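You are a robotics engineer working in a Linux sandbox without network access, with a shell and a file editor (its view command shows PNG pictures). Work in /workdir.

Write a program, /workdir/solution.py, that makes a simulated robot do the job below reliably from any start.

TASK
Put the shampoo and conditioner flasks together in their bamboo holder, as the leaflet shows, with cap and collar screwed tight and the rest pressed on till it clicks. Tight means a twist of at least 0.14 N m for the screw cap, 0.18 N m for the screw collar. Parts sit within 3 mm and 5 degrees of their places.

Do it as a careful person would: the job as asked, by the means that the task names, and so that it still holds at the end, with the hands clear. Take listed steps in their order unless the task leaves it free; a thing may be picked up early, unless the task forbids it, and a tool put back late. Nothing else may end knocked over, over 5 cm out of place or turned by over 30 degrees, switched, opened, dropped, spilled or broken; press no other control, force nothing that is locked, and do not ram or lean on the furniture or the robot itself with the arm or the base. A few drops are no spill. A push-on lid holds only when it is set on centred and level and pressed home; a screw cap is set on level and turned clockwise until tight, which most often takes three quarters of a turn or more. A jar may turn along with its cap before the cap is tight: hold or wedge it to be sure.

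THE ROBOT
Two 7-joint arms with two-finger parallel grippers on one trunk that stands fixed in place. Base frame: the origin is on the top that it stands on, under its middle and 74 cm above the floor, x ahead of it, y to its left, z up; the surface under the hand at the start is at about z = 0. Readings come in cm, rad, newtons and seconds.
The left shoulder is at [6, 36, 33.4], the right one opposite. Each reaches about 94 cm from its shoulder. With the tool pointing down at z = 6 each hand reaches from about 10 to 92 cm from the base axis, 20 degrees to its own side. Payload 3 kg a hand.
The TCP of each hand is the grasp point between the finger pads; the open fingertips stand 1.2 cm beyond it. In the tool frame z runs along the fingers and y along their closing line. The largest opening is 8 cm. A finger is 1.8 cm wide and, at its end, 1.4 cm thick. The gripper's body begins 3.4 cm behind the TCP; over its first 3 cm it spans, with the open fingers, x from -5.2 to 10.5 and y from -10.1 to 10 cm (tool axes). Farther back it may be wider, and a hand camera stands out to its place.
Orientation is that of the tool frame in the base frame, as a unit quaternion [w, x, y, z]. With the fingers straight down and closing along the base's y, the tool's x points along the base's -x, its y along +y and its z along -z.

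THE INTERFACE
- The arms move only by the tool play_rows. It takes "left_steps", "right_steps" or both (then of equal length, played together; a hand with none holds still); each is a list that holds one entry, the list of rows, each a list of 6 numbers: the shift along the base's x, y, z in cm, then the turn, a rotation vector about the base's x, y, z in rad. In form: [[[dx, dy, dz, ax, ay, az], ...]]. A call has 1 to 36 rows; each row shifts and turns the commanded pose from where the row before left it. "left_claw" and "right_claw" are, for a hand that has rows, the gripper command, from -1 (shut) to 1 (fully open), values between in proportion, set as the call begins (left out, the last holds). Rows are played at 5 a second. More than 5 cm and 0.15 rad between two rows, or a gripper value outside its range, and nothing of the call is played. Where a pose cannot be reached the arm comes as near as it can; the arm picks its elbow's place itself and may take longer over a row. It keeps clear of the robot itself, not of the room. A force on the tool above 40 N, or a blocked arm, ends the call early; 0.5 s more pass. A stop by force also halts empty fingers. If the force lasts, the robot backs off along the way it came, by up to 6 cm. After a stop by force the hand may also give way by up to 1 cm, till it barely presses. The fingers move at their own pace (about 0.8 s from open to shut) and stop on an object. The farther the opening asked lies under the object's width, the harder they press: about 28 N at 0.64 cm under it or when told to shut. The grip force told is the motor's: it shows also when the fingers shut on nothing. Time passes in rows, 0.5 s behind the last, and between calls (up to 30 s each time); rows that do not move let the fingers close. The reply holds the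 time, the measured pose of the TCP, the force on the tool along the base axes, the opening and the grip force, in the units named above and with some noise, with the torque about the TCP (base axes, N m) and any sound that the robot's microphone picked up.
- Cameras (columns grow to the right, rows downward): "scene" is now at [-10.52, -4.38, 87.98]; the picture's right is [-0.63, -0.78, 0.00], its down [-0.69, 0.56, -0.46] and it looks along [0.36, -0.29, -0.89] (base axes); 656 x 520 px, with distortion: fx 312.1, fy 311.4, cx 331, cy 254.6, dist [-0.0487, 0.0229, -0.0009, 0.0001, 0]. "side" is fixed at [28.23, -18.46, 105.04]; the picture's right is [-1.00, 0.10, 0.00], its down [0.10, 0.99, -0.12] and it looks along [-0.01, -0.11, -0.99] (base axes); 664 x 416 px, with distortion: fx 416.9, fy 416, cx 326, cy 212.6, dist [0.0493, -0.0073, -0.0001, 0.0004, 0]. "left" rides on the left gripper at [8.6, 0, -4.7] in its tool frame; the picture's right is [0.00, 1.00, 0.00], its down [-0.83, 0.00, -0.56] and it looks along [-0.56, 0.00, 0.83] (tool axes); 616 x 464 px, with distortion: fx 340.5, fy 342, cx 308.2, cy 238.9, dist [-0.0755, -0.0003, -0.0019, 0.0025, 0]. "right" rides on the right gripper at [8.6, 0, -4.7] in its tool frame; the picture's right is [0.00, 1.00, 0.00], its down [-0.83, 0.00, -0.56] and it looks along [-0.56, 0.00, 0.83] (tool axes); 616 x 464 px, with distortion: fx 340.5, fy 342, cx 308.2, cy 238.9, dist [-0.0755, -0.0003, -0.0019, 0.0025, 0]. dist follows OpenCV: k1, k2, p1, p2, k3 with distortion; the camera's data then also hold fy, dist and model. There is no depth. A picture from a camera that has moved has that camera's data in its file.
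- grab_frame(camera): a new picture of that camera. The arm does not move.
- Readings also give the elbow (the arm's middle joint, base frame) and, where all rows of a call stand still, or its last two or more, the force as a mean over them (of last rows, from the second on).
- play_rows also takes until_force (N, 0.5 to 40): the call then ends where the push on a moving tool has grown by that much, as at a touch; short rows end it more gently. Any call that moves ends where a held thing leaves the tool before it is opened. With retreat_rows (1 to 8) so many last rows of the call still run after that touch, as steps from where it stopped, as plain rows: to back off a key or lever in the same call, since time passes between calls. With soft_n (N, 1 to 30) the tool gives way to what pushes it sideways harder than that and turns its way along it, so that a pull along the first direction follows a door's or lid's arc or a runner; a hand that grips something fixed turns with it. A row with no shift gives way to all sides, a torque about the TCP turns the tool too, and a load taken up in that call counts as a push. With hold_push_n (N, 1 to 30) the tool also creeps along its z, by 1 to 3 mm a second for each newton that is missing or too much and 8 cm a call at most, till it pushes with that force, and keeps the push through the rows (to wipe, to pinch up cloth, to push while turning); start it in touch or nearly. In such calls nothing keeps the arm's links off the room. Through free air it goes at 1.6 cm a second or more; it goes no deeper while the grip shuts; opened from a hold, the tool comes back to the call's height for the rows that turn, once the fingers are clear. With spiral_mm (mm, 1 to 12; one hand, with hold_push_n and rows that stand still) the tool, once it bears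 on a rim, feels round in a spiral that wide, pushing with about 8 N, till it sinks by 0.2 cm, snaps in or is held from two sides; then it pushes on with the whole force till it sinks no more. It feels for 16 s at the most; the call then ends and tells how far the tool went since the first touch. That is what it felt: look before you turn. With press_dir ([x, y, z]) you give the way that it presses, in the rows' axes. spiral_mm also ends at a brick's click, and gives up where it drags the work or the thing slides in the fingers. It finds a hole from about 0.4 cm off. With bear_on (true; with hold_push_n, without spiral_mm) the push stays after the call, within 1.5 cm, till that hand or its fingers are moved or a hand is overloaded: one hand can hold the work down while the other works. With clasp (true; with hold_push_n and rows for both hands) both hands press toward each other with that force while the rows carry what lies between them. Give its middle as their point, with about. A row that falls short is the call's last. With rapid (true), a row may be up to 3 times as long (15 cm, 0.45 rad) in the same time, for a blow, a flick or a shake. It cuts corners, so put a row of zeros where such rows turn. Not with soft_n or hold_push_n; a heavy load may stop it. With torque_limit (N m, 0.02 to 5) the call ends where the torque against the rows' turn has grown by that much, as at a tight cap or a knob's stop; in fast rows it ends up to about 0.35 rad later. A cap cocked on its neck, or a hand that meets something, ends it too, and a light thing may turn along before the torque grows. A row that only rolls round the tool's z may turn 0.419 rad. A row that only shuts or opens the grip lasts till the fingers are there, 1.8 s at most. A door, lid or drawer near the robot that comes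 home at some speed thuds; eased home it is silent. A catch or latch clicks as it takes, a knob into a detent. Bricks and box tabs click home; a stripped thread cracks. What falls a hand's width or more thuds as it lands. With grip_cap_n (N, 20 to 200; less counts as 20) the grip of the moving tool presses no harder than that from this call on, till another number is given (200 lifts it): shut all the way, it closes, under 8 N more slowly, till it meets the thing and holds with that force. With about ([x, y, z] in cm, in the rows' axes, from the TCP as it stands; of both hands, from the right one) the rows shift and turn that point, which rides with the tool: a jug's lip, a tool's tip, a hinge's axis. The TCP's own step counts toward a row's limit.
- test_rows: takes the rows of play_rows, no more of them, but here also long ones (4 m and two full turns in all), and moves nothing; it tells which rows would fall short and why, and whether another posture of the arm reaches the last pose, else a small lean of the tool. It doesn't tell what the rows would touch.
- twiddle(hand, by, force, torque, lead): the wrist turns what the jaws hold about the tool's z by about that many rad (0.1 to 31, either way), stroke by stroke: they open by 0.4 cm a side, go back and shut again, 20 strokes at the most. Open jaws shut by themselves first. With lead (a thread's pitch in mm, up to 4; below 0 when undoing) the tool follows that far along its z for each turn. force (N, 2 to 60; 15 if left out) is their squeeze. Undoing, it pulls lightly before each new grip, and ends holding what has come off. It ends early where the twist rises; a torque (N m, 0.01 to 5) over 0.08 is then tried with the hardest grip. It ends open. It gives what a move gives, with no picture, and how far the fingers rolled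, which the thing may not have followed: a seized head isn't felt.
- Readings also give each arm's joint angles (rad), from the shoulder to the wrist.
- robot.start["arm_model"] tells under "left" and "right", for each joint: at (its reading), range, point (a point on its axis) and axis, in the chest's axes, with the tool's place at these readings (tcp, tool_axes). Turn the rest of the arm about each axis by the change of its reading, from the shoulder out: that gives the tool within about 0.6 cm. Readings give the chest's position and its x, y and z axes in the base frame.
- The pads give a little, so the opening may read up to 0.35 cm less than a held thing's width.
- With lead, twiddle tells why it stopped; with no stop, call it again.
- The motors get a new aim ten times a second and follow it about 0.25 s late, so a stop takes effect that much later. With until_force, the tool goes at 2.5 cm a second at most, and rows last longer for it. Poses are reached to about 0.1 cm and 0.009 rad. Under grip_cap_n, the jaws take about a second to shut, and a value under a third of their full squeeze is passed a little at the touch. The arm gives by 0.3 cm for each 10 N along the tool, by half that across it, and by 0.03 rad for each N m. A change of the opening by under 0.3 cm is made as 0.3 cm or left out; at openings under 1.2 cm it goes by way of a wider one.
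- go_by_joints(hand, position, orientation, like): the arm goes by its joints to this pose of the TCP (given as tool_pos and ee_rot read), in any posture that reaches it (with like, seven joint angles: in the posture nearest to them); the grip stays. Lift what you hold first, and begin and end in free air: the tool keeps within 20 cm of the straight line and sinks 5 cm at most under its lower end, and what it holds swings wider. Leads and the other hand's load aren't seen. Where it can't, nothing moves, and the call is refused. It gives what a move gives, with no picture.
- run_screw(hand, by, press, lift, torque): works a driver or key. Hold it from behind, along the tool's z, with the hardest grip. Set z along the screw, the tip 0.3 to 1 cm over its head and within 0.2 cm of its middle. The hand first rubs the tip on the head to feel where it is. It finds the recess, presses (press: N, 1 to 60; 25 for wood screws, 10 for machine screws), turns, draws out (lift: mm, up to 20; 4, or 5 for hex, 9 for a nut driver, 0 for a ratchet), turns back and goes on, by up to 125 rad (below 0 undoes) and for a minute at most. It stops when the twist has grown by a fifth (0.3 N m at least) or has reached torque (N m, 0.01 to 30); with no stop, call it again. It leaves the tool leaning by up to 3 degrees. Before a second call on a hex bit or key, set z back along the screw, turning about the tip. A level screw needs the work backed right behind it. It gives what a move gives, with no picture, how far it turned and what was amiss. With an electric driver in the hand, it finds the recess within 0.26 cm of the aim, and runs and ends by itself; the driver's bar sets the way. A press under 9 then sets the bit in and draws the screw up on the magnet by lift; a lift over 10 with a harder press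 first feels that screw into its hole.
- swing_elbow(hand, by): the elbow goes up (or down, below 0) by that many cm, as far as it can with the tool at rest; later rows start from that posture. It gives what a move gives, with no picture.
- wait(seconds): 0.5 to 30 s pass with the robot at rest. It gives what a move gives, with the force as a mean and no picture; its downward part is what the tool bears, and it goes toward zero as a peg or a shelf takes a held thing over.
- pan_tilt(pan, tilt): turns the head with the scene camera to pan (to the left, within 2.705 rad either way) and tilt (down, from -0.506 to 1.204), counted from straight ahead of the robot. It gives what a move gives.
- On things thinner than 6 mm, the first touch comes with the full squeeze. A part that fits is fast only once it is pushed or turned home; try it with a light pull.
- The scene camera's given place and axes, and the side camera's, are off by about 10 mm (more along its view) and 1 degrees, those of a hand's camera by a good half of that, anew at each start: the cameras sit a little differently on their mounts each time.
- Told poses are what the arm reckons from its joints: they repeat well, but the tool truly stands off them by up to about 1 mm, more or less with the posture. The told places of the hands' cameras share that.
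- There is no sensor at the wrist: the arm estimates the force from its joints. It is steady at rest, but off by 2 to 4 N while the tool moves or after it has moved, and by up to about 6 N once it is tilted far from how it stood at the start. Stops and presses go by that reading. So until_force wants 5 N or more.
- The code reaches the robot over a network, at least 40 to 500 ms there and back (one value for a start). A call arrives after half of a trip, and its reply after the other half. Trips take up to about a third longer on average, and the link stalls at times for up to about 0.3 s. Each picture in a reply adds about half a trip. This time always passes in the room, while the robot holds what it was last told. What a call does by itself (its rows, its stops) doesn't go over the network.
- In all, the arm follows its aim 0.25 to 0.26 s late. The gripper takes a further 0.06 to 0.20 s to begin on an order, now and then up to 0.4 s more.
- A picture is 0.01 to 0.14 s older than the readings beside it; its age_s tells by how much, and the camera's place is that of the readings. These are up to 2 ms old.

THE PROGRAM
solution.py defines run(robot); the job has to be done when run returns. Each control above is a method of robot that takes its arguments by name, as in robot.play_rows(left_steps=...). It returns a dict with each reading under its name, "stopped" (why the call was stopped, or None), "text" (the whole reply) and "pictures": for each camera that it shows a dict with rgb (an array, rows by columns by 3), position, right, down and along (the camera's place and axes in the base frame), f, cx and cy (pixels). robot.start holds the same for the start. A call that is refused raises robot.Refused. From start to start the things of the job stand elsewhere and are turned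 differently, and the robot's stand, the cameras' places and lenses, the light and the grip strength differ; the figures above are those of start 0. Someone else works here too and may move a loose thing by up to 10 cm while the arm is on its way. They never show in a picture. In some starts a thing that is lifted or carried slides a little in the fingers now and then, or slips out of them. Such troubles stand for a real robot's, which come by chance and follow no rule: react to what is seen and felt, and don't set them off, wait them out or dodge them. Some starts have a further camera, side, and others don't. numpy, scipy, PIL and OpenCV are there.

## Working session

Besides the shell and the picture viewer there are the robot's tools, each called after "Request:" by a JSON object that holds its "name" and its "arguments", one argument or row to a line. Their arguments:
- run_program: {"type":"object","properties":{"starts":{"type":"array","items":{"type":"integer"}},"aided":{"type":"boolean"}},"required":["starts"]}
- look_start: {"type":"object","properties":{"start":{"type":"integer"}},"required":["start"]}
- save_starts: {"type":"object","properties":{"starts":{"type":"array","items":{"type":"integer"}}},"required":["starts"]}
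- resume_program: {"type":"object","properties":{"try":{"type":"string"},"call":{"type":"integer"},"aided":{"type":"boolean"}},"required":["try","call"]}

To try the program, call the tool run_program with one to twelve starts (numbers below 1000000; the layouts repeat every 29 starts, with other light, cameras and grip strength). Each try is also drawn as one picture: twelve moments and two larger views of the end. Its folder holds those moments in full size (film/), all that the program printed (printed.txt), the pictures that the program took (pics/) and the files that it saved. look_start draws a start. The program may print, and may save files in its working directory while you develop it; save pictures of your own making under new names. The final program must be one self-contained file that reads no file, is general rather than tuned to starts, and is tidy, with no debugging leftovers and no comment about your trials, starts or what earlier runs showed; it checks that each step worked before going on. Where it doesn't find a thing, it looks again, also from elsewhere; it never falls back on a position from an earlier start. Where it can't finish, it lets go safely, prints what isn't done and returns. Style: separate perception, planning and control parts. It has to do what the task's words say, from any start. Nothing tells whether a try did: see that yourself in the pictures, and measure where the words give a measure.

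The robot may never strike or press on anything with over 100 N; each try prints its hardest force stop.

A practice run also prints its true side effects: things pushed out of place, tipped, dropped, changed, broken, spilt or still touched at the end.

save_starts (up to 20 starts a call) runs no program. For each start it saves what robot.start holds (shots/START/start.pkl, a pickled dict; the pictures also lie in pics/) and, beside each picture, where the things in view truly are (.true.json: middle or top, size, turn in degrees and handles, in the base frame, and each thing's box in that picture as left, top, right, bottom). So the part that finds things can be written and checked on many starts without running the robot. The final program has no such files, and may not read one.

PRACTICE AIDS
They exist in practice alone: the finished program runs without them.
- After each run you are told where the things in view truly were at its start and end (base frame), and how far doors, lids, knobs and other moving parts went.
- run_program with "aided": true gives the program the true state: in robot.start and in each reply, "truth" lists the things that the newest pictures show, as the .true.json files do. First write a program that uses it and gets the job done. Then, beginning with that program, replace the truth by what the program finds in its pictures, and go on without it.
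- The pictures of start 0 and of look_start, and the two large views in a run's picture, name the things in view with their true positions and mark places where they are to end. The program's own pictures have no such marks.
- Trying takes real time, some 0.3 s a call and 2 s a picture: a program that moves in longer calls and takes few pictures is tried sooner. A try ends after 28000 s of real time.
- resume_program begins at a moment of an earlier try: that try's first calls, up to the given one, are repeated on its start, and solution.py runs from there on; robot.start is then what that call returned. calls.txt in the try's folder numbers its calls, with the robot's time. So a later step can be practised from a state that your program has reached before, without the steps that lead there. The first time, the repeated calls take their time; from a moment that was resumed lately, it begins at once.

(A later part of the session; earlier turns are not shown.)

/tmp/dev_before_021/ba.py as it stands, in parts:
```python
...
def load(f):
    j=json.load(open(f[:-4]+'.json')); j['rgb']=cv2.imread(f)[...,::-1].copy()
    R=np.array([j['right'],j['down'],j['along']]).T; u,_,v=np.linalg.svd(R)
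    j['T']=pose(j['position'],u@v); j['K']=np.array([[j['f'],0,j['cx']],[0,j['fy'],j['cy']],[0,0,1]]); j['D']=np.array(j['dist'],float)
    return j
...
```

```bash
cd /workdir; cat dev/k_arm.py; sed -n '/^class Space/,$p' dev/k_coll.py
```

```text
# --------------------------------------------------------------------------
# Planning: arm kinematics. The left arm is the mirror image of the right one.
# --------------------------------------------------------------------------

LINKS = [(0, 33.4, 0), (0, 0, -PI / 2), (0, 31.6, PI / 2), (8.25, 0, PI / 2),
         (-8.25, 38.4, -PI / 2), (0, 0, PI / 2), (8.8, 0, PI / 2)]   # a, d, alpha
JOINT_SIGN = np.array([1, 1, 1, -1, 1, -1, 1.0])
JOINT_ZERO = np.array([0, 0, 0, 0, 0, PI, PI / 4])
JOINT_LOW = np.array([-2.862, -1.728, -2.862, 0.105, -2.862, -0.576, -3.648])
JOINT_HIGH = np.array([2.862, 1.728, 2.862, 2.95, 2.862, 3.124, 2.077])
WRIST_BEND = 5
ARM_BASE = pose([6, -36, 0])
WRIST_TO_TCP = pose([0, 0, 20.71], yawed(3 * PI / 4))
MIRROR = np.diag([1.0, -1, 1, 1])


def link_step(index, angle):
    a, d, alpha = LINKS[index]
    ca, sa, c, s = math.cos(alpha), math.sin(alpha), np.cos(angle), np.sin(angle)
    T = np.zeros(np.shape(angle) + (4, 4))
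    T[..., 0, 0], T[..., 0, 1], T[..., 0, 3] = c, -s, a
    T[..., 1, 0], T[..., 1, 1], T[..., 1, 2], T[..., 1, 3] = s * ca, c * ca, -sa, -sa * d
    T[..., 2, 0], T[..., 2, 1], T[..., 2, 2], T[..., 2, 3] = s * sa, c * sa, ca, ca * d
    T[..., 3, 3] = 1
    return T


def link_frames(hand, joints):
    """Frames (n, 9, 4, 4) of the base, the seven links and the tool for n postures."""
    angles = np.atleast_2d(joints) * JOINT_SIGN + JOINT_ZERO
    frames = [np.broadcast_to(ARM_BASE, (len(angles), 4, 4))]
    for i in range(7):
        frames.append(frames[-1] @ link_step(i, angles[:, i]))
    frames.append(frames[-1] @ WRIST_TO_TCP)
    frames = np.stack(frames, 1)
    if hand == "left":
        frames = MIRROR @ frames
        frames[:, 8] = frames[:, 8] @ MIRROR
    return frames


def tool_at(hand, joints):
    return link_frames(hand, joints)[0, 8]


def foot_of(hand):
    return (MIRROR @ ARM_BASE if hand == "left" else ARM_BASE)[:3, 3]


def joint_room(joints):
    return np.minimum(joints - JOINT_LOW, JOINT_HIGH - joints).min(-1)


def postures(hand, T, step=0.06):
    """Postures (n, 7) that put the tool at T, sampled along the arm's spare freedom."""
    if hand == "left":
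        T = MIRROR @ T @ MIRROR
    q7 = np.tile(np.arange(-2.84, 2.85, step), 2)
    branch = np.repeat([1.0, -1.0], len(q7) // 2)
    F6 = inverse(ARM_BASE) @ T @ inverse(WRIST_TO_TCP) @ np.linalg.inv(link_step(6, q7))
    R6 = F6[:, :3, :3]
    v = np.einsum("nji,nj->ni", R6, [0, 0, LINKS[0][1]] - F6[:, :3, 3])
    upper, fore, offset = LINKS[2][1], LINKS[4][1], LINKS[3][0]
    l1, l2 = math.hypot(upper, offset), math.hypot(fore, offset)
    with np.errstate(invalid="ignore", divide="ignore"):
        inner = np.arccos((l1 ** 2 + l2 ** 2 - (v ** 2).sum(1)) / (2 * l1 * l2))
        q4 = inner - PI - math.atan2(offset, upper) - math.atan2(offset, fore)
        sx = offset - offset * np.cos(q4) - upper * np.sin(q4)
        sz = -fore + offset * np.sin(q4) - upper * np.cos(q4)
        q6 = np.arctan2(v[:, 0], v[:, 1]) + branch * np.arccos(sz / np.hypot(v[:, 0], v[:, 1]))
        q6 = (q6 + 1) % (2 * PI) - 1
        q5 = np.arctan2(v[:, 2] / sx, (v[:, 0] * np.cos(q6) - v[:, 1] * np.sin(q6)) / sx)
    ok = np.isfinite(q5)
    q4, q5, q6, q7 = q4[ok], q5[ok], q6[ok], q7[ok]
    R3 = R6[ok] @ (link_step(3, q4) @ link_step(4, q5) @ link_step(5, q6))[:, :3, :3].transpose(0, 2, 1)
    found = []
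    for s in (1, -1):
        found.append(np.c_[np.arctan2(s * R3[:, 1, 2], s * R3[:, 0, 2]), s * np.arccos(np.clip(R3[:, 2, 2], -1, 1)),
                           np.arctan2(s * R3[:, 2, 1], -s * R3[:, 2, 0]), q4, q5, q6, q7])
    joints = (np.vstack(found) - JOINT_ZERO) * JOINT_SIGN
    return joints[joint_room(joints) > 0]


def follow(hand, joints, target, spacing=2.0):
    """Postures along the tool's straight way to target, or None where the joints give out."""
    start = tool_at(hand, joints)
    gap = pose_gap(start, target)
    count = max(1, math.ceil(max(np.linalg.norm(gap[:3]) / spacing, np.linalg.norm(gap[3:]) / 0.12)))
    sign = JOINT_SIGN * (-1 if hand == "left" else 1)
    weight = np.r_[np.full(3, 0.03), np.ones(3)]
    way, q = [], np.array(joints, float)
    for k in range(1, count + 1):
        goal = stepped(start, gap * k / count)
        for _ in range(8):
            frames = link_frames(hand, q)[0]
            error = pose_gap(frames[8], goal) * weight
            if np.abs(error).max() < 2e-3:
                break
            axes = frames[1:8, :3, 2] * sign[:, None]
            J = np.c_[np.cross(axes, frames[8, :3, 3] - frames[1:8, :3, 3]), axes].T * weight[:, None]
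            room = np.minimum(q - JOINT_LOW, JOINT_HIGH - q)
            ease = np.clip(room / 0.25, 0.05, 1) ** 2
            q = q + ease * (J.T @ np.linalg.solve((J * ease) @ J.T + 1e-4 * np.eye(6), error))
        else:
            return None
        if joint_room(q) < 0.02:
            return None
        way.append(q)
    return np.array(way)
class Space:
    """What one hand has to keep clear of: the table, things, the mast and the other arm."""

    def __init__(self, hand, solids, other_joints=None):
        self.hand, self.solids, self.other = hand, solids + CAMERA_MAST + ARM_FEET, None
        if other_joints is not None:
            frames = link_frames(other_hand(hand), other_joints)
            tool = np.array([(0, y, -6, 6.0) for y in (-6, 0, 6)] + [(7, 0, -5, 4.5), (0, 0, 0, 6)])
            self.other = np.vstack([np.c_[arm_spheres(frames)[0], ARM_SPHERES[:, 4]],
                                    np.c_[placed_spheres(frames[0, 8], tool), tool[:, 3]]])

    @staticmethod
    def gap(centres, radii, solids, fingers=0):
        """Clearance of sets of spheres; the first few, the fingers, may come close to the table."""
        heights = centres[..., 2] - radii
        heights[..., :fingers] += np.where(heights[..., :fingers] > 0.2, 2.0, 0.0)
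        gap = heights.min(-1)
        low, high = centres.reshape(-1, 3).min(0), centres.reshape(-1, 3).max(0)
        for solid in solids:
            if solid.distance((low + high) / 2) < np.linalg.norm(high - low) / 2 + radii.max() + 5:
                gap = np.minimum(gap, (solid.distance(centres) - radii).min(-1))
        return gap

    def tool_gap(self, poses, tool):
        """Clearance of the tool alone at each pose."""
        return self.gap(placed_spheres(poses, tool), tool[:, 3], self.solids, FINGER_SPHERES)

    def arm_gap(self, joints):
        """Clearance of the arm's links in each posture, less a margin for their coarse model."""
        frames = link_frames(self.hand, joints)
        centres, radii = arm_spheres(frames), ARM_SPHERES[:, 4]
        gap = self.gap(centres[:, ~TRUNK], radii[~TRUNK], self.solids) - 0.7
        tool = np.array([(0, y, -7, 3.5) for y in (-7, -3.5, 0, 3.5, 7)] + [(9.2, 0, -5.6, 1.9), (0, 0, -1, 3)])
        outer = np.concatenate([centres[:, FOREARM], placed_spheres(frames[:, 8], tool)], 1)
        outer_radii = np.r_[radii[FOREARM], tool[:, 3]]
        apart = np.linalg.norm(outer[:, :, None] - centres[:, None, TRUNK], axis=-1)
        gap = np.minimum(gap, (apart - outer_radii[:, None] - radii[TRUNK]).min((1, 2)) - 1.0)
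        if self.other is not None:
            moving = np.concatenate([centres[:, ~TRUNK], outer[:, -len(tool):]], 1)
            apart = np.linalg.norm(moving[:, :, None] - self.other[:, :3], axis=-1)
            moving_radii = np.r_[radii[~TRUNK], tool[:, 3]]
            gap = np.minimum(gap, (apart - moving_radii[:, None] - self.other[:, 3]).min((1, 2)) - 1.3)
        return gap

    def full_gap(self, joints, tool):
        return np.minimum(self.arm_gap(joints), self.tool_gap(link_frames(self.hand, joints)[:, 8], tool))


def other_hand(hand):
    return "right" if hand == "left" else "left"


ANY_HEIGHT = (-np.inf, np.inf)
EASY_POSTURE = np.array([0.2, 0.0, 0.0, 2.1, 0.0, 1.1, -0.785])
POSTURE_WEIGHT = np.array([0.1, 0.15, 0.45, 0.05, 0.25, 0.05, 0.03])


def posture_cost(joints):
    """How awkward postures are: far from the easy one, or near a joint's end."""
    room = np.minimum(joints - JOINT_LOW, JOINT_HIGH - joints)
    return ((joints - EASY_POSTURE) ** 2) @ POSTURE_WEIGHT + (np.maximum(0, 1 - room / 0.45) ** 2).sum(-1) * 3


def best_postures(space, T, count=1, near=None):
    """The easiest clear postures for a tool pose, with their costs."""
    joints = postures(space.hand, T)
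    joints = joints[joint_room(joints) > 0.09]
    cost = posture_cost(joints)
    if near is not None:
        cost = cost + 0.15 * ((joints - near) ** 2).sum(-1)
    order = np.argsort(cost)
    for batch in (order[:48:2], order[48::4]):
        if len(batch):
            gap = space.arm_gap(joints[batch])
            total = cost[batch] + np.maximum(0, 3 - gap) * 0.3
            ranked = [(total[i], joints[batch[i]]) for i in np.argsort(total) if gap[i] > 0.3]
            if ranked:
                return ranked[:count]
    return []


def plan_route(space, start, goal, tool, low=False):
    """Postures that lead from start to goal by straight moves of the joints, well clear of things; or None."""
    wide, fair, narrow = (Router(space, start, goal, tool, margin) for margin in (2.5, 1.5, 0.7))
    route = (wide.skim() if low else None) or wide.hop() or fair.hop() or wide.search(120) or fair.search(120)
    return route or narrow.hop() or narrow.search(400) or narrow.search(600)


class Router:
    """Finds ways between two postures that keep a margin; less is let pass near the ends."""

    def __init__(self, space, start, goal, tool, margin):
        self.space, self.ends, self.tool, self.margin = space, np.array([start, goal]), tool, margin
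        self.end_gap = np.minimum(space.full_gap(self.ends, tool) - 0.25, margin)
        self.end_place = link_frames(space.hand, self.ends)[:, 8, :3, 3]

    def blocked(self, way, band):
        places = link_frames(self.space.hand, way)[:, 8, :3, 3]
        away = np.linalg.norm(places[:, None] - self.end_place, axis=-1)
        needed = np.minimum((self.end_gap + self.margin * away / 20).min(1), self.margin)
        return (self.space.full_gap(way, self.tool) < needed) | (places[:, 2] < band[0]) | (places[:, 2] > band[1])

    def advance(self, a, b, band=ANY_HEIGHT):
        """The posture up to which the straight way from a to b is clear: b itself, one short of it, or None."""
        way = np.linspace(a, b, max(3, int(np.abs(a - b).max() / 0.035)))
        for first in range(0, len(way), 16):
            blocked = self.blocked(way[first:first + 16], band)
            if blocked.any():
                last = first + blocked.argmax() - 3
                return way[last] if last > 2 else None
        return b

    def skim(self):
        """A way on which the tool stays low, so that a thing that slips from it does not fall far."""
        start, goal = self.ends
        stops = np.linspace(start, goal, 3 + int(np.abs(goal - start).max() / 0.4))
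        tools, slope = link_frames(self.space.hand, stops)[:, 8], np.linspace(*self.end_place[:, 2], len(stops))
        for lift in (2, 5, 8, 11, 14):
            heights = np.minimum(slope + lift, max(slope.max(), slope.min() + lift))
            band = (slope.min() - 1.5, heights.max() + 2.5)
            rises = [follow(self.space.hand, stop, shifted(T, (height - T[2, 3]) * UP), 4)
                     for stop, T, height in zip(stops, tools, heights)]
            if all(rise is not None for rise in rises):
                way = [start, *(rise[-1] for rise in rises), goal]
                if all(self.advance(a, b, band) is b for a, b in zip(way, way[1:])):
                    return self.shortened(way, band)
        return None

    def hop(self):
        """The straight way, or one over things: up from the start and down to the goal."""
        start, goal = self.ends
        if self.advance(start, goal) is goal:
            return [goal]
        tools = [tool_at(self.space.hand, end) for end in self.ends]
        for height in np.arange(min(self.end_place[:, 2]) + 4, max(self.end_place[:, 2]) + 22, 4):
            rises = [follow(self.space.hand, end, shifted(T, max(0, height - T[2, 3]) * UP), 4)
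                     for end, T in zip(self.ends, tools)]
            if all(rise is not None for rise in rises):
                way = [start, rises[0][-1], rises[1][-1], goal]
                if all(self.advance(a, b) is b for a, b in zip(way, way[1:])):
                    return self.shortened(way)
        return None

    def search(self, effort):
        """Grows a tree of postures from either end till they meet."""
        start, goal = self.ends
        random, trees = np.random.default_rng(effort), [[(start, None)], [(goal, None)]]
        for attempt in range(effort):
            own, share = trees[attempt % 2], random.uniform(0, 0.6)
            aim = (1 - share) * self.ends[attempt % 2] + share * self.ends[1 - attempt % 2]
            aim = (own[random.integers(len(own))][0] if attempt % 3 == 2 else aim) + random.normal(0, 0.1 + attempt / 300, 7)
            aim[[1, 3]] -= random.uniform(0, 0.5, 2)
            aim, tips = np.clip(aim, JOINT_LOW + 0.15, JOINT_HIGH - 0.15), {}
            for side in (attempt % 2, 1 - attempt % 2):
                parent = min(trees[side], key=lambda node: np.linalg.norm(node[0] - aim))
                reached = self.advance(parent[0], aim)
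                if reached is None:
                    break
                tips[side] = (reached, parent)
                trees[side].append(tips[side])
                if len(tips) == 2 and reached is aim:
                    return self.tightened(self.branch(tips[0])[::-1] + self.branch(tips[1])[1:])
                aim = reached
        return None

    def branch(self, node):
        return [] if node is None else [node[0]] + self.branch(node[1])

    def tightened(self, way):
        """Cuts the corners of a way as far as it stays clear."""
        for shares in ((0.8, 0.5, 0.25), (0.5, 0.25), (0.5, 0.25)):
            way, cut = [way[0], *self.shortened(way)], [way[0]]
            for corner, after in zip(way[1:], way[2:]):
                chords = ((corner + share * (cut[-1] - corner), corner + share * (after - corner)) for share in shares)
                cut += next((chord for chord in chords if self.advance(*chord) is chord[1]), [corner])
            way = cut + way[-1:]
        return self.shortened(way)

    def shortened(self, way, band=ANY_HEIGHT):
        kept = [0]
        while kept[-1] < len(way) - 1:
            kept.append(next(k for k in range(len(way) - 1, kept[-1], -1)
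                             if k == kept[-1] + 1 or self.advance(way[kept[-1]], way[k], band) is way[k]))
        return [way[k] for k in kept[1:]]
```

```bash
cd /workdir; python3 - <<'E'
import json,glob,numpy as np
for f in sorted(glob.glob('runs/02*/calls.json')):
    C=json.load(open(f)); hold={'left':False,'right':False}; hi=(0,); back=(99,)
    for i,(n,k,r) in enumerate(C):
        if isinstance(r,str) or 'left_tool_pos' not in r: continue
        for h in hold:
            if r[h+'_grip_force']>5 and r[h+'_opening']>.6:
                p=r[h+'_tool_pos']; hi=max(hi,(p[2],i,p)); back=min(back,(p[0],i,p))
    if hi[0]>42 or back[0]<0: print(f.split('/')[1],hi,back)
E
cat dev/k_plan.py
```

```text
020_start144 (42.11, 261, [36.57, 2.72, 42.11]) (10.18, 101, [10.18, -13.96, 29.2])
020_start146 (51.42, 471, [25.68, -41.08, 51.42]) (6.67, 103, [6.67, -11.29, 7.27])
020_start147 (48.83, 151, [28.01, 28.42, 48.83]) (14.71, 249, [14.71, 18.98, 33.74])
020_start150 (43.13, 136, [32.18, -21.37, 43.13]) (3.06, 107, [3.06, -21.7, 2.44])
020_start151 (51.31, 189, [35.02, -24.79, 51.31]) (7.45, 294, [7.45, -17.89, 7.67])
023_start181 (111.42, 523, [4.89, 13.92, 111.42]) (-34.1, 518, [-34.1, -15.72, 77.0])
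023_start185 (43.63, 428, [24.55, -38.16, 43.63]) (16.31, 392, [16.31, -1.44, 2.64])
025_start164 (55.41, 410, [71.78, -9.37, 55.41]) (10.85, 87, [10.85, -6.19, 2.99])
025_start167 (108.11, 226, [-1.23, 6.36, 108.11]) (-38.62, 212, [-38.62, 18.22, 81.08])
025_start169 (110.16, 91, [-8.57, 16.9, 110.16]) (-37.28, 88, [-37.28, 0.57, 86.7])
025_start242 (112.17, 544, [2.83, 0.41, 112.17]) (-46.99, 537, [-46.99, 31.09, 89.91])


# --------------------------------------------------------------------------
# Planning: grasps, views, and which hand takes a part where
# --------------------------------------------------------------------------

APPROACH = 9.0      # a part is looked at from this far before it is grasped
HOVER = 3.0         # gap under a held part while its place is looked at
LIFT = 5.0
UNKNOWN_HEIGHT = 16.0   # nothing but the leaflet stands taller on the table
OUT_OF_REACH = 100.0
END_GRIP = 9.0      # cost of gripping an oval by its ends, between which it tends to twist
CARRYING = 0.05     # cost of each cm that a part is carried over the table
HOLDER_SHIFTS = (4.0, 7.0)
STEMS = {"nozzle insert": 1.07}     # a part that stands is taken by its stem: the fingers stay this high, over its flange
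SEARCH_GRID = np.array([(x, y, 1.0) for x in range(-2, 76, 3) for y in range(-69, 70, 3)])
CLEARANCE = 0.35    # kept between the tool and things; more in plans for later, less as a last resort
READY = {"wall": np.array([1.0, -0.6, 0, 2.2, 0, 1.45, -0.8]), "room": np.array([-0.2, -0.4, 0, 2.1, 0, 1.4, -0.8])}
PARKED = {"wall": np.array([0.9, -0.75, 0, 1.6, 0, 2.2, -0.8]), "room": np.array([-2.0, -0.3, 0, 2.1, 0, 1.4, -0.8])}

Grasp = namedtuple("Grasp", "tool span opening cost")       # tool: its pose in the part's frame
Reach = namedtuple("Reach", "cost tool posture")            # posture: where the straight way to the tool pose begins
Landing = namedtuple("Landing", "cost tool pose")           # the tool as a part touches down, and the part as it settles
Transfer = namedtuple("Transfer", "cost name hand grasp pick spot dragged", defaults=(False,))  # spot: None for the seat

HOLDER_GRASPS = [      # by the web between the pockets, or by an end wall
    Grasp(pose([x, 0.45, 3.4], yawed(heading) @ turn([0, lean, 0]) @ tool_down(0)), span, span + 1.1, abs(x) / 5 + abs(lean))
    for x, span in ((0, 4.6), (9.4, 2.4), (-9.4, 2.4)) for heading in (PI / 2, -PI / 2) for lean in (0, 0.25, -0.25)]


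def cheapest(options):
    return min(filter(None, options), key=lambda option: option.cost, default=None)


def solids_of(name, T, doubt=0.0):
    if name == HOLDER:
        return [Solid(T @ pose([0, 0, HOLDER_SIZE[2] / 2]), HOLDER_SIZE / 2)]
    if name == LEAFLET:
        width, height = LEAFLET_SIZE
        return [Solid(T @ LEAFLET_SHEET @ pose([0, 7, height / 2]), np.add((width / 2, 7, height / 2), 1.4 * doubt + 0.1))]
    shape = SHAPES[name]
    z, a, b = shape.rings[:, :3].T
    shoulder = shape.height if shape.round else z[a > b].max()
    solids = [Solid(T @ pose([0, 0, shoulder / 2]), (a.max(), b.max(), shoulder / 2), 0.9 * b.max())]
    if shoulder < shape.height:
        solids.append(Solid(T @ pose([0, 0, shape.height / 2]), (a[-1], a[-1], shape.height / 2), a[-1]))
    return solids


def load_spheres(name, held):
    shape = SHAPES[name]
    half = np.array([shape.length / 2, shape.width / 2, 0])
    spheres = spheres_in(-half, half + [0, 0, shape.height], min(shape.width, shape.height) / 2)
    return np.c_[apply(held, spheres[:, :3]), spheres[:, 3] * 1.25]


def lifted(tool):
    """Where the tool goes with a part that it has taken: up, and partly back the way it came."""
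    return shifted(tool, LIFT * unit(UP - tool[:3, 2]))


def eased_off_feet(tool, spheres):
    """A tool pose, moved a little off an arm's foot if it comes so near that the robot would swing its elbow to dodge."""
    centres = placed_spheres(tool, spheres)
    gaps = np.array([foot.distance(centres) - spheres[:, 3] for foot in ARM_FEET])
    foot, sphere = np.unravel_index(gaps.argmin(), gaps.shape)
    outward = unit((centres[sphere] - ARM_FEET[foot].T[:3, 3]) * [1, 1, 0])
    return shifted(tool, np.clip(0.62 - gaps.min(), 0, 0.35) * outward)


def grasp_at(name, tool, span, cost):
    """The grasp at a tool pose, drawn back till the palm clears the part; a list of one, or none."""
    for back in (0, 0.4, 0.8):
        centres = placed_spheres(backed(tool, back), HAND_SPHERES)
        if min((solid.distance(centres) - HAND_SPHERES[:, 3]).min() for solid in solids_of(name, np.eye(4))) > 0.25:
            return [Grasp(backed(tool, back), span, min(WIDEST, span + 1.5), cost + back)]
    return []


def fitting_grasps(step):
    """Grasps with which a part can be put on its seat: from above, and slanted for an oval one."""
    shape, found = SHAPES[step.name], []
    if shape.round:
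        return grasp_at(step.name, pose([0, 0, step.grip], tool_down(0)), shape.width, 0)
    for across, span in ((0, shape.width), (PI / 2, shape.length)):
        for pitch in np.radians([0, 20, -20, 35, -35, 48, -48, 65, -65, 88]):
            tool = pose([0, 0, step.grip], yawed(across) @ turn([0, pitch, 0]) @ tool_down(0))
            cost = (0.5 + 0.5 * abs(pitch) if pitch else 0) + (END_GRIP if across else 0)
            found += grasp_at(step.name, tool, span, cost)
    return sorted(found, key=lambda grasp: grasp.cost)


def table_grasps(name, rest, fine):
    """Grasps for moving a part about on the table; fine adds awkward ones for a part that is hemmed in."""
    shape, found, resting = SHAPES[name], [], rest.pose
    if 0 < rest.tilt < PI:
        axis = middle_of(name, resting)[2]
        holds = [(PI / 2 + half, shape.length, share * shape.height, max(1.6, axis + 0.6), 0.5 + 4 * abs(share))
                 for half in (0, PI) for share in (0, 0.18, -0.18)]
        holds += [(half, shape.height, 0, 2 * axis - 0.1, 4) for half in (0, PI) if not shape.round]    # by rim and top
    else:
        spans = [(0, shape.width, 0)] + ([] if shape.round else [(PI / 2, shape.length, END_GRIP / 3)])
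        depths = [(1.8, 0.5)] + ([(0.7, 2.5), (0, 3.5)] if fine and shape.round else [])
        holds = [(heading, span, 0, max(1.7, shape.height - depth - (0 if shape.round else shape.height / 12)), cost + extra)
                 for heading, span, extra in spans for depth, cost in depths]
    leans = np.radians(np.arange(-72, 73, 6) if fine else [0, 15, -15, 27, -27, 42, -42, 48])
    skews = (0, 0.14, -0.14, 0.28, -0.28) if fine and not shape.round else (0,)
    for heading, span, offset, height, cost in holds:
        for skew in skews:
            chord = span / math.cos(skew) + 1.8 * abs(math.tan(skew))
            for lean in leans if chord < WIDEST - 0.35 else []:
                place = [offset + min(0.6, 1.5 * abs(lean)) * np.sign(lean), 0, height]
                if name in STEMS and rest.tilt == 0:
                    place = [0, 0, STEMS[name] + FINGER_REACH * math.cos(lean) + FINGER_WIDTH / 2 * abs(math.sin(lean))]
                tool = pose(rotation=yawed(heading + skew)) @ pose(place, turn([0, lean, 0]) @ tool_down(0))
                found += grasp_at(name, inverse(resting) @ tool, chord, cost + 0.7 * abs(lean) + 8 * abs(skew))
    return sorted(found, key=lambda grasp: grasp.cost)


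def pinches(name, T):
    """Rough grasps from all sides, good enough to drag a part by."""
    points, spheres, found = apply(T, SHAPES[name].hull), tool_spheres(WIDEST), []
    top = points[:, 2].max()
    for heading, lean in itertools.product(np.arange(24) * PI / 12, np.radians(np.arange(-30, 61, 6))):
        R = yawed(heading) @ turn([0, lean, 0]) @ tool_down(0)
        span, height = np.ptp(points @ R[:, 1]), max(top - 1.8, 0.45 - (spheres[:, :3] @ R[2] - spheres[:, 3]).min())
        if span < WIDEST - 0.6 and height < top + 0.4:
            for aside in (0, 0.4, 0.8):
                place = middle_of(name, T) * [1, 1, 0] + yawed(heading) @ [np.sign(lean) * aside + lean / 2, 0, height]
                found += grasp_at(name, inverse(T) @ pose(place, R), span, span + abs(lean) + 3 * aside)
    return sorted(found, key=lambda grasp: grasp.cost)


def landings(name, grasp):
    """The ways to set a held part down at the origin. It may touch down askew, so long as it then falls into a rest."""
    shape, spheres, best = SHAPES[name], tool_spheres(grasp.opening), {}
    leans = np.radians(np.arange(-48, 89))
    for lean, R in zip(leans, turn(np.outer(leans, [0, 1, 0])) @ tool_down(0) @ grasp.tool[:3, :3].T):
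        part = shape.grounded(R)
        rest = shape.rest_for(part)
        side = unit(R[2, :2]) if shape.round else np.array([0, math.copysign(1, R[2, 1])])
        up = R @ np.r_[math.sin(rest.tilt) * side, math.cos(rest.tilt)]
        fall = math.acos(min(1, up[2]))
        share = fall / max(0.1, rest.most - rest.tilt if tilt_of(part) > rest.tilt else rest.tilt - rest.least)
        cost, kind = 12 * share ** 2 + 2 * fall + max(0, lean - 0.85) * 5, (rest.tilt, lean > 0.85)
        if share < (0.85 if shape.round else 0.4) and (kind not in best or cost < best[kind].cost):
            tool = part @ grasp.tool
            if Space.gap(placed_spheres(tool, spheres), spheres[:, 3], [], FINGER_SPHERES) > 0.4:
                best[kind] = Landing(cost, tool, shape.grounded(turn(fall * unit(np.cross(up, UP))) @ R))
    return list(best.values())


def touch_down(name, grasp, tool, spot):
    """The tool's and the part's pose of a planned landing, made good for how the part is really held."""
    for landing in sorted(landings(name, grasp), key=lambda landing: landing.cost):
        if abs(tilt_of(landing.pose) - tilt_of(spot)) < 0.1 and abs(math.asin(landing.tool[2, 0]) - math.asin(tool[2, 0])) < 0.2:
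            place = pose(middle_of(name, spot) * [1, 1, 0], yawed(math.atan2(-tool[0, 1], tool[1, 1])))
            return place @ landing.tool, place @ landing.pose
    return tool, spot


class Planner:
    """Chooses among hands, grasps and postures, with the idle arm parked."""

    def __init__(self, world):
        self.world, self.shunned = world, {hand: [] for hand in HANDS}
        self.clearance, self.early_moves = CLEARANCE, []
        self.wall_hand = max(HANDS, key=lambda hand: foot_of(hand) @ world.poses[LEAFLET][:3, 1])
        self.sides = {self.wall_hand: "wall", other_hand(self.wall_hand): "room"}

    def wall(self):
        """The wall runs behind the leaflet and past the nearer arm."""
        leaflet = self.world.poses[LEAFLET]
        back = leaflet[:3, 1]
        behind, beside = leaflet[:3, 3] + 13 * back, foot_of(self.wall_hand) + 25 * back
        along = unit(behind - beside)
        normal = unit(back - (back @ along) * along)
        return Solid(pose(behind + 50 * normal, np.c_[along, normal, UP]), (300, 50, 300))

    def parked(self, hand, work=None):
        """An idle arm's posture; it turns its back on work that comes near its foot, and leans away."""
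        x, y = (np.inf, 0) if work is None else (work - foot_of(hand))[:2]
        if self.sides[hand] == "wall" or math.hypot(x, y) > 27:
            return PARKED[self.sides[hand]]
        away = math.atan2(y if hand == "right" else -y, x) - PI
        return np.array([min((-2.7, -2.1, -1.5), key=lambda q: abs(q - away)), 0.5, 0, 1.5, 0, 1.2, -0.8])

    def ready(self, hand):
        return READY[self.sides[hand]]

    def solids(self, without=()):
        return [solid for name, T in self.world.poses.items() if name not in without
                for solid in solids_of(name, T, self.world.doubts[name])] + [self.wall()]

    def unknown_solids(self):
        """Where things may stand that have not been found yet."""
        names = [name for name in [*self.world.missing(), *self.world.unsure] if name != LEAFLET]
        heights = [SHAPES[name].height if name in SHAPES else HOLDER_SIZE[2] for name in names]
        return [Solid(pose([50, 0, 0]), (50, 90, min(UNKNOWN_HEIGHT, max(heights) + 1)))] if heights else []

    def space(self, hand, without=(), work=None):
        return Space(hand, self.solids(without), self.parked(other_hand(hand), work))

    def reach(self, space, choices, tool, ways, near=None, bound=np.inf):
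        """The easiest of some tool poses. ways(T) gives the poses that straight moves lead from or to."""
        best, choices = None, np.array([T for T in choices if abs(T[2, 1]) < 0.25 and T[2, 2] < 0.1])
        for T in choices[space.tool_gap(choices, tool) > self.clearance] if len(choices) else []:
            ends = ways(T)
            swept = np.array([T] + [stepped(T, pose_gap(T, end) * share) for end in ends for share in (.2, .45, .7, 1)])
            gap = space.tool_gap(swept, tool).min()
            if gap < self.clearance:
                continue
            for cost, joints in best_postures(space, T, 2, near):
                cost += 0.8 * max(0, 2 - gap)
                if cost >= bound:
                    break
                paths = [follow(space.hand, joints, end) for end in ends]
                if any(path is None or space.arm_gap(path).min() < 0.3 for path in paths):
                    continue
                posture, passed = paths[0][-1], np.vstack(paths)
                cost += 4 * max(0, 1 - joint_room(passed).min() / 0.15) + self.dislike(space.hand, posture)
                cost += 5 * (passed[:, WRIST_BEND].min() < 0.12)      # a straight wrist makes the forearm swing
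                if cost < bound and follow(space.hand, posture, T) is not None:
                    best, bound = Reach(cost, T, posture), cost
        return best

    def dislike(self, hand, posture):
        """Extra cost of a posture for being like ones that have led to trouble."""
        trouble = sum(math.exp(-np.sum((posture - bad) ** 2) / 0.5) for bad in self.shunned[hand])
        return 6 * trouble if trouble < 2.5 else np.inf

    def pick(self, hand, name, grasp, T, bound=np.inf):
        choices = [T @ like @ grasp.tool for like in likenesses(SHAPES[name])]
        return self.reach(self.space(hand, [name], T[:3, 3]), choices, tool_spheres(grasp.opening),
                          lambda tool: [backed(tool, APPROACH), lifted(tool)], bound=bound)

    def place(self, hand, step, grasp, near=None):
        seat, rise = self.world.seat(step), self.world.free_height(step) + HOVER
        choices = [seat @ like @ grasp.tool for like in likenesses(SHAPES[step.name])]

        def ways(tool):
            strokes = [tool @ pose(rotation=yawed(a)) for a in (-1.3, 1.3)] if step.fixing == "screw" else []
< truncated lines 254-292 >
...ange(-60, 61, 2)])
        points = points[self.on_table(points)]
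        solids = self.solids([name]) + CAMERA_MAST + ARM_FEET
        room = np.min([solid.distance(points - lower * UP) for solid in solids for lower in (0, 3)], 0)
        room -= max(SHAPES[name].length, SHAPES[name].height) / 2
        cost = np.maximum(0, 8 - room) + CARRYING * np.linalg.norm(points - self.world.poses[name][:3, 3], axis=1)
        for hand in HANDS:
            away = np.linalg.norm((points - foot_of(hand))[:, :2], axis=1)
            cost += 0.4 * np.maximum(0, np.abs(away - 50) - 12)
        spots = []
        for i in np.argsort(cost):
            if room[i] > 2 and all(np.linalg.norm(points[i, :2] - spot[:2]) > 7 for spot in spots):
                spots.append(points[i] * [1, 1, 0])
        return spots[:4]

    def table_picks(self, step, active, enough=12, drawback=lambda grasp: 0):
        """Ways to pick a part up, the best first: (cost, hand, grasp, reach). drawback adds to a grasp's cost."""
        name, T, picks = step.name, self.world.poses[step.name], []
        for fine in (False, True):
            grasps = table_grasps(name, SHAPES[name].rest_for(T), fine) + ([] if fine else fitting_grasps(step))
            for cost, grasp in sorted(((grasp.cost + drawback(grasp), grasp) for grasp in grasps), key=lambda entry: entry[0]):
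                for hand in HANDS:
                    pick = self.pick(hand, name, grasp, T) if len(picks) < enough and cost < OUT_OF_REACH else None
                    if pick is not None:
                        picks.append((cost + pick.cost + (0 if hand == active else 1.2), hand, grasp, pick))
            if picks:
                break
            enough = min(enough, 4)
        return sorted(picks, key=lambda entry: entry[0])

    def ways_down(self, hand, name, grasp, landing, points, near):
        """The ways to land a held part at some points, the easiest first: (reach, pose of the part)."""
        space, spheres, found = self.space(hand, [name]), tool_spheres(grasp.opening), []
        distinct = 12 if abs(landing.pose[2, 2]) < 0.99 else 1 if SHAPES[name].round else 6
        for point in points:
            carrying = CARRYING * np.linalg.norm((point - tool_at(hand, near)[:3, 3])[:2])
            for first in range(distinct):
                choices = [pose(point, yawed(k * PI / 6)) @ landing.tool for k in range(first, 12, distinct)]
                reach = self.reach(space, choices, spheres, lambda tool: [shifted(tool, 4 * UP), backed(tool, APPROACH)], near)
                if reach is not None:
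                    found.append((reach._replace(cost=reach.cost + carrying), reach.tool @ inverse(landing.tool) @ landing.pose))
        return sorted(found, key=lambda way: way[0].cost)

    def put_down(self, hand, name, grasp, near, spot=None):
        """The reach for setting a held part down, and its pose then: as like the given one as can be."""
        def unlikeness(way):
            return 0 if spot is None else np.linalg.norm(pose_gap(spot, nearest_likeness(SHAPES[name], way[1], spot))[3:])

        tilt = 0 if spot is None else tilt_of(spot)
        options = sorted(landings(name, grasp), key=lambda landing: landing.cost + 10 * abs(tilt_of(landing.pose) - tilt))
        for points in ([] if spot is None else [middle_of(name, spot) * [1, 1, 0]], self.free_spots(name)):
            for landing in options:
                ways = self.ways_down(hand, name, grasp, landing, points, near)
                if ways:
                    return min(ways, key=lambda way: way[0].cost + 20 * unlikeness(way))
        raise Failure(f"there is no place to put the {name} down")

    def over_bare_spot(self, hand, name, near):
        """The reach for laying down a part that hangs in the fingers in some unknown way; or None."""
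        choices = [pose(spot + 6 * UP, tool_down(a)) for spot in self.free_spots(name) for a in np.arange(6) * PI / 3]
        return self.reach(self.space(hand, [name]), choices, tool_spheres(WIDEST),
                          lambda tool: [backed(tool, max(APPROACH, SHAPES[name].height))], near)

    def relay(self, step, active, places=None):
        """The best way to move a part to a bare spot; given places, to a pose nearer to being fitted."""
        name, shape, now = step.name, SHAPES[step.name], tilt_of(self.world.poses[step.name])
        points, onward, best = self.free_spots(name), {}, None

        def fits(landing):
            return tilt_of(landing.pose) < (0.1 if shape.round else 2)

        def worth(landing):
            tilt = tilt_of(landing.pose)
            if places is None or fits(landing):
                return landing.cost if tilt < now + 0.2 else np.inf
            return landing.cost + 10 + 5 * tilt if tilt < now - 0.2 else np.inf

        def drawback(grasp):
            return min(map(worth, landings(name, grasp)), default=np.inf)

        for tried, (cost, hand, grasp, pick) in enumerate(self.table_picks(step, active, 16, drawback)):
            if best is not None and tried > 4:
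                break
            for landing in landings(name, grasp):
                ways = self.ways_down(hand, name, grasp, landing, points, pick.posture) if worth(landing) < np.inf else []
                for rank, (down, spot) in enumerate(ways):
                    total = cost - drawback(grasp) + worth(landing) + down.cost
                    if best is not None and (rank > 2 or total + 1 > best.cost):
                        break
                    if places is not None and fits(landing):
                        key = (hand, *spot[:3, 2:].round(1).ravel(), shape.round or round(heading_of(spot) % PI, 1))
                        if key not in onward:
                            onward[key] = self.direct(step, spot, hand, places)
                        total += onward[key].cost if onward[key] else 30 if now > 2 else np.inf
                    if total < (np.inf if best is None else best.cost):
                        best = Transfer(total, name, hand, grasp, pick, spot)
        return best

    def make_way(self, step, active):
        """A move that brings a hemmed-in part into the open, or else a loose neighbour that is in the way."""
        relay, trial, tried = self.relay(step, active), self.after(()), []
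        if relay is not None:
            return relay
        middle = middle_of(step.name, self.world.poses[step.name])
        loose = [other for other in self.world.loose() if other != step]
        for other in sorted(loose, key=lambda other: np.linalg.norm(self.world.poses[other.name][:3, 3] - middle))[:4]:
            del trial.world.poses[other.name]
            tried.append(other)
            if trial.table_picks(step, active, 1):
                return next(filter(None, (self.relay(blocker, active) for blocker in tried[::-1])), None)
        return None

    def transfer(self, step, active):
        """How to get a part on its way: straight to its seat if that is easy, else by way of the table."""
        places = {}
        options = [self.direct(step, self.world.poses[step.name], active, places)]
        if options[0] is None or options[0].cost > 6:
            relay = self.relay(step, active, places)
            options.append(relay and relay._replace(cost=relay.cost + 1))
        best = cheapest(options)
        if best is None and any(self.place(hand, step, grasp) for hand in HANDS for grasp in fitting_grasps(step)):
            return self.make_way(step, active) or self.after((), 0.05).make_way(step, active) or self.drag_clear(step)
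        return best

    def drag_clear(self, step):
        """The last resort for a part that lies against something: to pinch it with no room to spare, and drag it off."""
        name, T, close = step.name, self.world.poses[step.name], self.after(())
        close.world.doubts[LEAFLET] = 0
        solids, grasps = close.solids([name]) + CAMERA_MAST + ARM_FEET, pinches(name, T)
        shifts = np.array([distance * yawed(k * PI / 8)[:, 0] for distance in (5, 8, 11) for k in range(16)])
        ways = middle_of(name, T) + shifts[:, None] * np.linspace(0, 1, 12)[:, None]
        room = np.min([solid.distance(ways) for solid in solids], 0)
        clear = (room.min(1) > min(room[0, 0], MODELS[name].radius) - 0.1) & self.on_table(ways[:, -1])
        for clearance in (CLEARANCE, 0.05, -0.2):
            close.clearance = clearance
            for shift in shifts[clear][np.argsort(-room[clear, -1])][:4]:
                move = close.drag(name, grasps, shift)
                if move is not None:
                    return move
        return None

    def drag(self, name, grasps, shift):
        """The easiest way to slide a thing over the table."""
        T, best = self.world.poses[name], None
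        spaces = [self.space(hand, [name], T[:3, 3]) for hand in HANDS]
        for grasp, space in itertools.product(grasps, spaces):
            bound = np.inf if best is None else best.cost - grasp.cost
            pick = bound > 0 and self.reach(
                space, [T @ grasp.tool], tool_spheres(grasp.opening),
                lambda tool: [backed(tool, APPROACH), shifted(tool, shift), backed(shifted(tool, shift), APPROACH)], bound=bound)
            if pick:
                best = Transfer(pick.cost + grasp.cost, name, space.hand, grasp, pick, shifted(T, shift), True)
        return best

    def after(self, steps, clearance=None):
        """A planner for the state in which these steps are done."""
        planner = copy.deepcopy(self)
        planner.clearance = self.clearance if clearance is None else clearance
        for step in steps:
            planner.world.fix(step)
        return planner

    def early_move(self, active):
        """A move that is needed before the flasks go in, lest a seat or a part be out of reach later; or None."""
        if self.seats_cost() >= OUT_OF_REACH:
            return self.holder_shift(active)
        for index, step in enumerate(STEPS):
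            if self.early_moves.count(step) > 3 or self.after(STEPS[:index], CLEARANCE + 0.5).table_picks(step, active, 1):
                continue
            move = self.relay(step, active)
            if move is None and not self.after(STEPS[:index]).table_picks(step, active, 1):
                move = self.make_way(step, active) or self.holder_shift(active, step)
            if move is not None:
                self.early_moves.append(step)
                return move
        return None

    def seats_cost(self):
        """How awkward the round parts' seats are to reach."""
        planner, total = self.after(()), 0
        for step in STEPS:
            if SHAPES[step.name].round:
                reaches = [planner.place(hand, step, fitting_grasps(step)[0]) for hand in HANDS]
                total += min((reach.cost for reach in reaches if reach), default=OUT_OF_REACH)
            planner.world.fix(step)
        return total

    def holder_shift(self, active, hemmed=None):
        """The least shift of the empty holder that leaves the seats and a hemmed-in part in reach, or what clears its way."""
        holder, options = self.world.poses[HOLDER], []
        outline = apply(holder, spheres_in(HOLDER_SIZE * [-0.5, -0.5, 0], HOLDER_SIZE * [0.5, 0.5, 1], 1.0)[:, :3])

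        def bars(solids, shift):
            gaps = np.array([[solid.distance(outline + share * shift).min() for share in (0, 0.5, 1)] for solid in solids])
            return (gaps[:, 1:] < np.minimum(gaps[:, :1], 1.8)).any()

        for distance in HOLDER_SHIFTS:
            for heading in np.arange(12) * PI / 6:
                shift, trial = distance * yawed(heading)[:, 0], self.after(())
                trial.world.put(HOLDER, shifted(holder, shift))
                if bars(solids_of(LEAFLET, self.world.poses[LEAFLET], 1.0) + CAMERA_MAST + ARM_FEET, shift) or (
                        hemmed and not trial.table_picks(hemmed, None, 1)):
                    continue
                blockers = [step for step in self.world.loose() if bars(solids_of(step.name, self.world.poses[step.name]), shift)]
                options.append((trial.seats_cost() + 10 * len(blockers), shift, blockers))
            for cost, shift, blockers in sorted(options, key=lambda option: option[0]):
                move = cost < OUT_OF_REACH and (self.relay(blockers[0], active) if blockers else self.drag(HOLDER, HOLDER_GRASPS, shift))
                if move:
                    return move
        return None

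    def view(self, hand, target, distance, tool, used, arms):
        """A posture whose camera looks at a point, from another side than the used tool poses did. arms: their joints."""
        things = self.solids(self.world.lost) + CAMERA_MAST + ARM_FEET
        space, best = Space(hand, self.solids() + self.unknown_solids(), arms[other_hand(hand)]), None
        for pitch in (0.0, 0.3, 0.55, -0.25):
            for heading in np.arange(12) * PI / 6:
                R = yawed(heading) @ turn([0, pitch, 0]) @ tool_down(0)
                T = pose(target - R @ (CAMERA_PLACE + distance * CAMERA_SIGHT), R)
                sight = np.linspace(apply(T, CAMERA_PLACE), target, 12)[:-2]
                if space.tool_gap(T[None], tool)[0] < 2.5:
                    continue
                hidden = min(solid.distance(sight).min() for solid in things) < 0.5
                sameness = sum(max(0, T[:3, 1] @ other[:3, 1] + 0.6) ** 2 for other in used[-4:])
                for cost, joints in best_postures(space, T, 1, arms[hand]):
                    cost += 1.5 * sameness + 0.5 * abs(pitch) + 6 * hidden
                    if (best is None or cost < best.cost) and space.arm_gap(joints)[0] > 1.6 and self.dislike(hand, joints) < 5:
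                        best = Reach(cost, T, joints)
        return best

    def telling_spot(self, name):
        """The point to look at for a second sight of a thing: its middle, or the leaflet's nearer lower corner."""
        T = self.world.poses[name]
        if name != LEAFLET:
            return middle_of(name, T)
        corners = apply(T @ LEAFLET_SHEET, [(side * LEAFLET_SIZE[0] / 2, 0, 2) for side in (-1, 1)])
        return min(corners, key=lambda corner: np.linalg.norm(corner - foot_of(self.wall_hand)))

    def search_spot(self, name, unseen):
        """The next point to look at for a missing thing. unseen tells how little each point of the grid has been seen."""
        known = self.world.poses.get(name, self.world.poses.get(HOLDER))
        middle = np.array([30.0, 0, 0]) if known is None else known[:3, 3] * [1, 1, 0]
        bare = np.min([solid.distance(SEARCH_GRID) for solid in self.solids(self.world.lost) + ARM_FEET], 0) > 0.5
        points = SEARCH_GRID[bare]
        chance = unseen[bare] * np.exp(-np.linalg.norm(points - middle, axis=1) / (12 if name in self.world.lost else 25))
        return points[np.argmax([chance[near].sum() for near in KDTree(points).query_ball_point(points, 14)])]
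```

```bash
cd /workdir; sed -n '1,/^class Space/p' dev/k_coll.py; sed -n '/def place/,/def free_spots/p' dev/k_plan.py
```

```text
# --------------------------------------------------------------------------
# Planning: free space. The robot is a set of spheres, things are rounded boxes.
# --------------------------------------------------------------------------

ARM_SPHERES = np.array([   # link, x, y, z, radius
    (1, 0, 0, -18, 5.9), (1, 0, 0, -14, 5.9), (1, 0, -1, -9.5, 6), (1, 0, -3, -4, 6.3),
    (1, 0, -7.5, 0, 6), (2, 0, 0, 2, 6), (2, 0, 0, 7.5, 6), (2, 0, -6, 3, 6), (2, 0, -12, 0, 6), (2, 0, -17, 0, 6),
    (3, 0, 0, -10, 6), (3, 0, 0, -6, 5), (3, 8, 6, 0, 5.5), (3, 8, 2, 0, 5.5),
    (4, 0, 0, 2, 5.5), (4, 0, 0, 6, 5.5), (4, -8, 6, 0, 5.5), (4, -8, 9.5, 0, 6),
    (5, 0, 0, -22, 6), (5, 0, 5, -18, 5), (5, 0, 8, -14, 3.3), (5, 0, 9, -9, 3.5), (5, 0, 9.5, -5, 3.7),
    (5, 0, 7.5, 0, 5.8), (5, 0, 4.5, 0, 5.5), (6, 0, 0, 0, 5), (6, 8.5, -1, 0, 5), (6, 8, 3.5, 0, 5.2),
    (7, 0, 0, 7, 4.8), (7, 3, 3, 8, 3), (7, 5, 5, 8.5, 2.6)], float)
SPHERE_LINK = ARM_SPHERES[:, 0].astype(int)
TRUNK = SPHERE_LINK <= 2
FOREARM = SPHERE_LINK >= 5
FINGER_REACH = 1.2      # fingertips beyond the TCP
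FINGER_WIDTH = 1.8
PALM_DEPTH = 3.4        # gripper body behind the TCP
WIDEST = 8.0
FINGER_SPHERES = 16
CAMERA_PLACE = np.array([8.6, 0, -4.7])
CAMERA_SIGHT = unit([-0.562, 0, 0.827])
CAMERA_AXES = np.c_[[0, 1, 0], np.cross(CAMERA_SIGHT, [0, 1, 0]), CAMERA_SIGHT]


def spheres_in(low, high, radius):
    """Spheres (n, 4) that fill a box."""
    axes = []
    for a, b in zip(low, high):
        count = math.ceil((b - a - 2 * radius) / (1.3 * radius) - 1e-6) + 1
        axes.append(np.linspace(a + radius, b - radius, count) if count > 1 else [(a + b) / 2])
    centres = np.stack(np.meshgrid(*axes, indexing="ij"), -1).reshape(-1, 3)
    return np.c_[centres, np.full(len(centres), radius)]


HAND_SPHERES = np.vstack([
    spheres_in((-2.1, -10.3, -6.0), (2.1, 10.3, -PALM_DEPTH), 1.3),
    spheres_in((-3.1, -10.4, -11.0), (3.1, 10.4, -4.8), 3.1),
    spheres_in((-5.4, -2.1, -7.9), (-3.0, 2.1, -3.6), 1.2),
    [(9.2, 0, -5.6, 1.9), (6.6, 0, -7.2, 1.3), (4.4, 0, -8.6, 1.3)]])


def tool_spheres(opening, load=None):
    """Spheres of the gripper, and of what it carries, in the tool frame."""
    half = opening / 2
    fingers = [(x, side * (half + y), z, r) for side in (-1, 1) for x in (-0.3, 0.3)
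               for y, z, r in ((0.7, 0.5, 0.7), (0.8, -0.5, 0.8), (1.4, -1.6, 0.8), (1.8, -2.8, 0.9))]
    return np.vstack([fingers, HAND_SPHERES] + ([] if load is None else [load]))


def placed_spheres(frames, spheres):
    return spheres[:, :3] @ frames[..., :3, :3].swapaxes(-1, -2) + frames[..., None, :3, 3]


def arm_spheres(frames):
    local = np.c_[ARM_SPHERES[:, 1:4], np.ones(len(ARM_SPHERES))]
    return np.einsum("nsij,sj->nsi", frames[:, SPHERE_LINK, :3, :], local)


class Solid:
    """A box whose edges along its z are rounded."""

    def __init__(self, T, half, corner=0.0):
        self.T, self.corner = T, corner
        self.half = np.array(half, float) - [corner, corner, 0]

    def distance(self, points):
        d = np.abs((points - self.T[:3, 3]) @ self.T[:3, :3]) - self.half
        x, y, z = d[..., 0], d[..., 1], d[..., 2]
        flat = np.hypot(np.maximum(x, 0), np.maximum(y, 0)) + np.minimum(np.maximum(x, y), 0) - self.corner
        return np.hypot(np.maximum(flat, 0), np.maximum(z, 0)) + np.minimum(np.maximum(flat, z), 0)


CAMERA_MAST = [Solid(pose([0, 0, 4]), (5, 5, 4.5), 5), Solid(pose([-1.7, 0, 9.85]), (8.7, 2.8, 1), 0.6),
               Solid(pose([-7, 0, 46], turn([0, -0.16, 0])), (3, 2.7, 37), 1),
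               Solid(pose([-10, 0, 86]), (11, 11, 9), 11)]
ARM_FEET = [Solid(pose([x, y, half[2]]), half, corner) for y in (-36, 36) for x, half, corner in (
    (6, (9.85, 9.85, 8), 9.85), (-0.8, (8.7, 9.6, 0.9), 2), (-0.8, (8, 9, 5.5), 3))]


class Space:
    def place(self, hand, step, grasp, near=None):
        seat, rise = self.world.seat(step), self.world.free_height(step) + HOVER
        choices = [seat @ like @ grasp.tool for like in likenesses(SHAPES[step.name])]

        def ways(tool):
            strokes = [tool @ pose(rotation=yawed(a)) for a in (-1.3, 1.3)] if step.fixing == "screw" else []
            return [shifted(tool, rise * UP), backed(tool, APPROACH)] + strokes

        without = [step.name] + ([] if step.base == HOLDER else self.world.stack(step))
        return self.reach(self.space(hand, without, seat[:3, 3]), choices, tool_spheres(grasp.opening), ways, near)

    def press(self, hand, step, near=None):
        """The pose in which the shut fingertips touch the top of a seated part."""
        top = self.world.seat(step) @ pose([0, 0, SHAPES[step.name].height + FINGER_REACH])
        choices = [top @ pose(rotation=tool_down(a)) for a in np.arange(12) * PI / 6]
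        return self.reach(self.space(hand, self.world.stack(step) + [step.name], top[:3, 3]), choices, tool_spheres(0),
                          lambda tool: [backed(tool, APPROACH)], near)

    def direct(self, step, T, active, places):
        """The best way to bring a part from pose T straight to its seat. places keeps what is worked out."""
        best = None
        for hand in sorted(HANDS, key=lambda hand: hand != active):
            for index, grasp in enumerate(fitting_grasps(step)):
                cost = grasp.cost + (0 if hand == active else 1.2)
                bound = np.inf if best is None else best.cost
                if cost >= bound or places.get((hand, index), True) is None:
                    continue
                pick = self.pick(hand, step.name, grasp, T, bound - cost)
                if pick is None:
                    continue
                if (hand, index) not in places:
                    places[hand, index] = self.place(hand, step, grasp)
                if places[hand, index] is not None and cost + pick.cost + places[hand, index].cost < bound:
                    best = Transfer(cost + pick.cost + places[hand, index].cost, step.name, hand, grasp, pick, None)
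        return best

    def on_table(self, points):
        """Whether points lie among places where things have been seen to stand."""
        anchors = [*map(foot_of, HANDS), *apply(self.world.poses[LEAFLET], [(-21, -9, 0), (21, -9, 0)])]
        hull = cv2.convexHull(np.array([anchor[:2] for anchor in anchors] + self.world.table_marks, np.float32))
        return np.array([cv2.pointPolygonTest(hull, (float(x), float(y)), False) > 0 for x, y in points[:, :2]])

    def free_spots(self, name):
```

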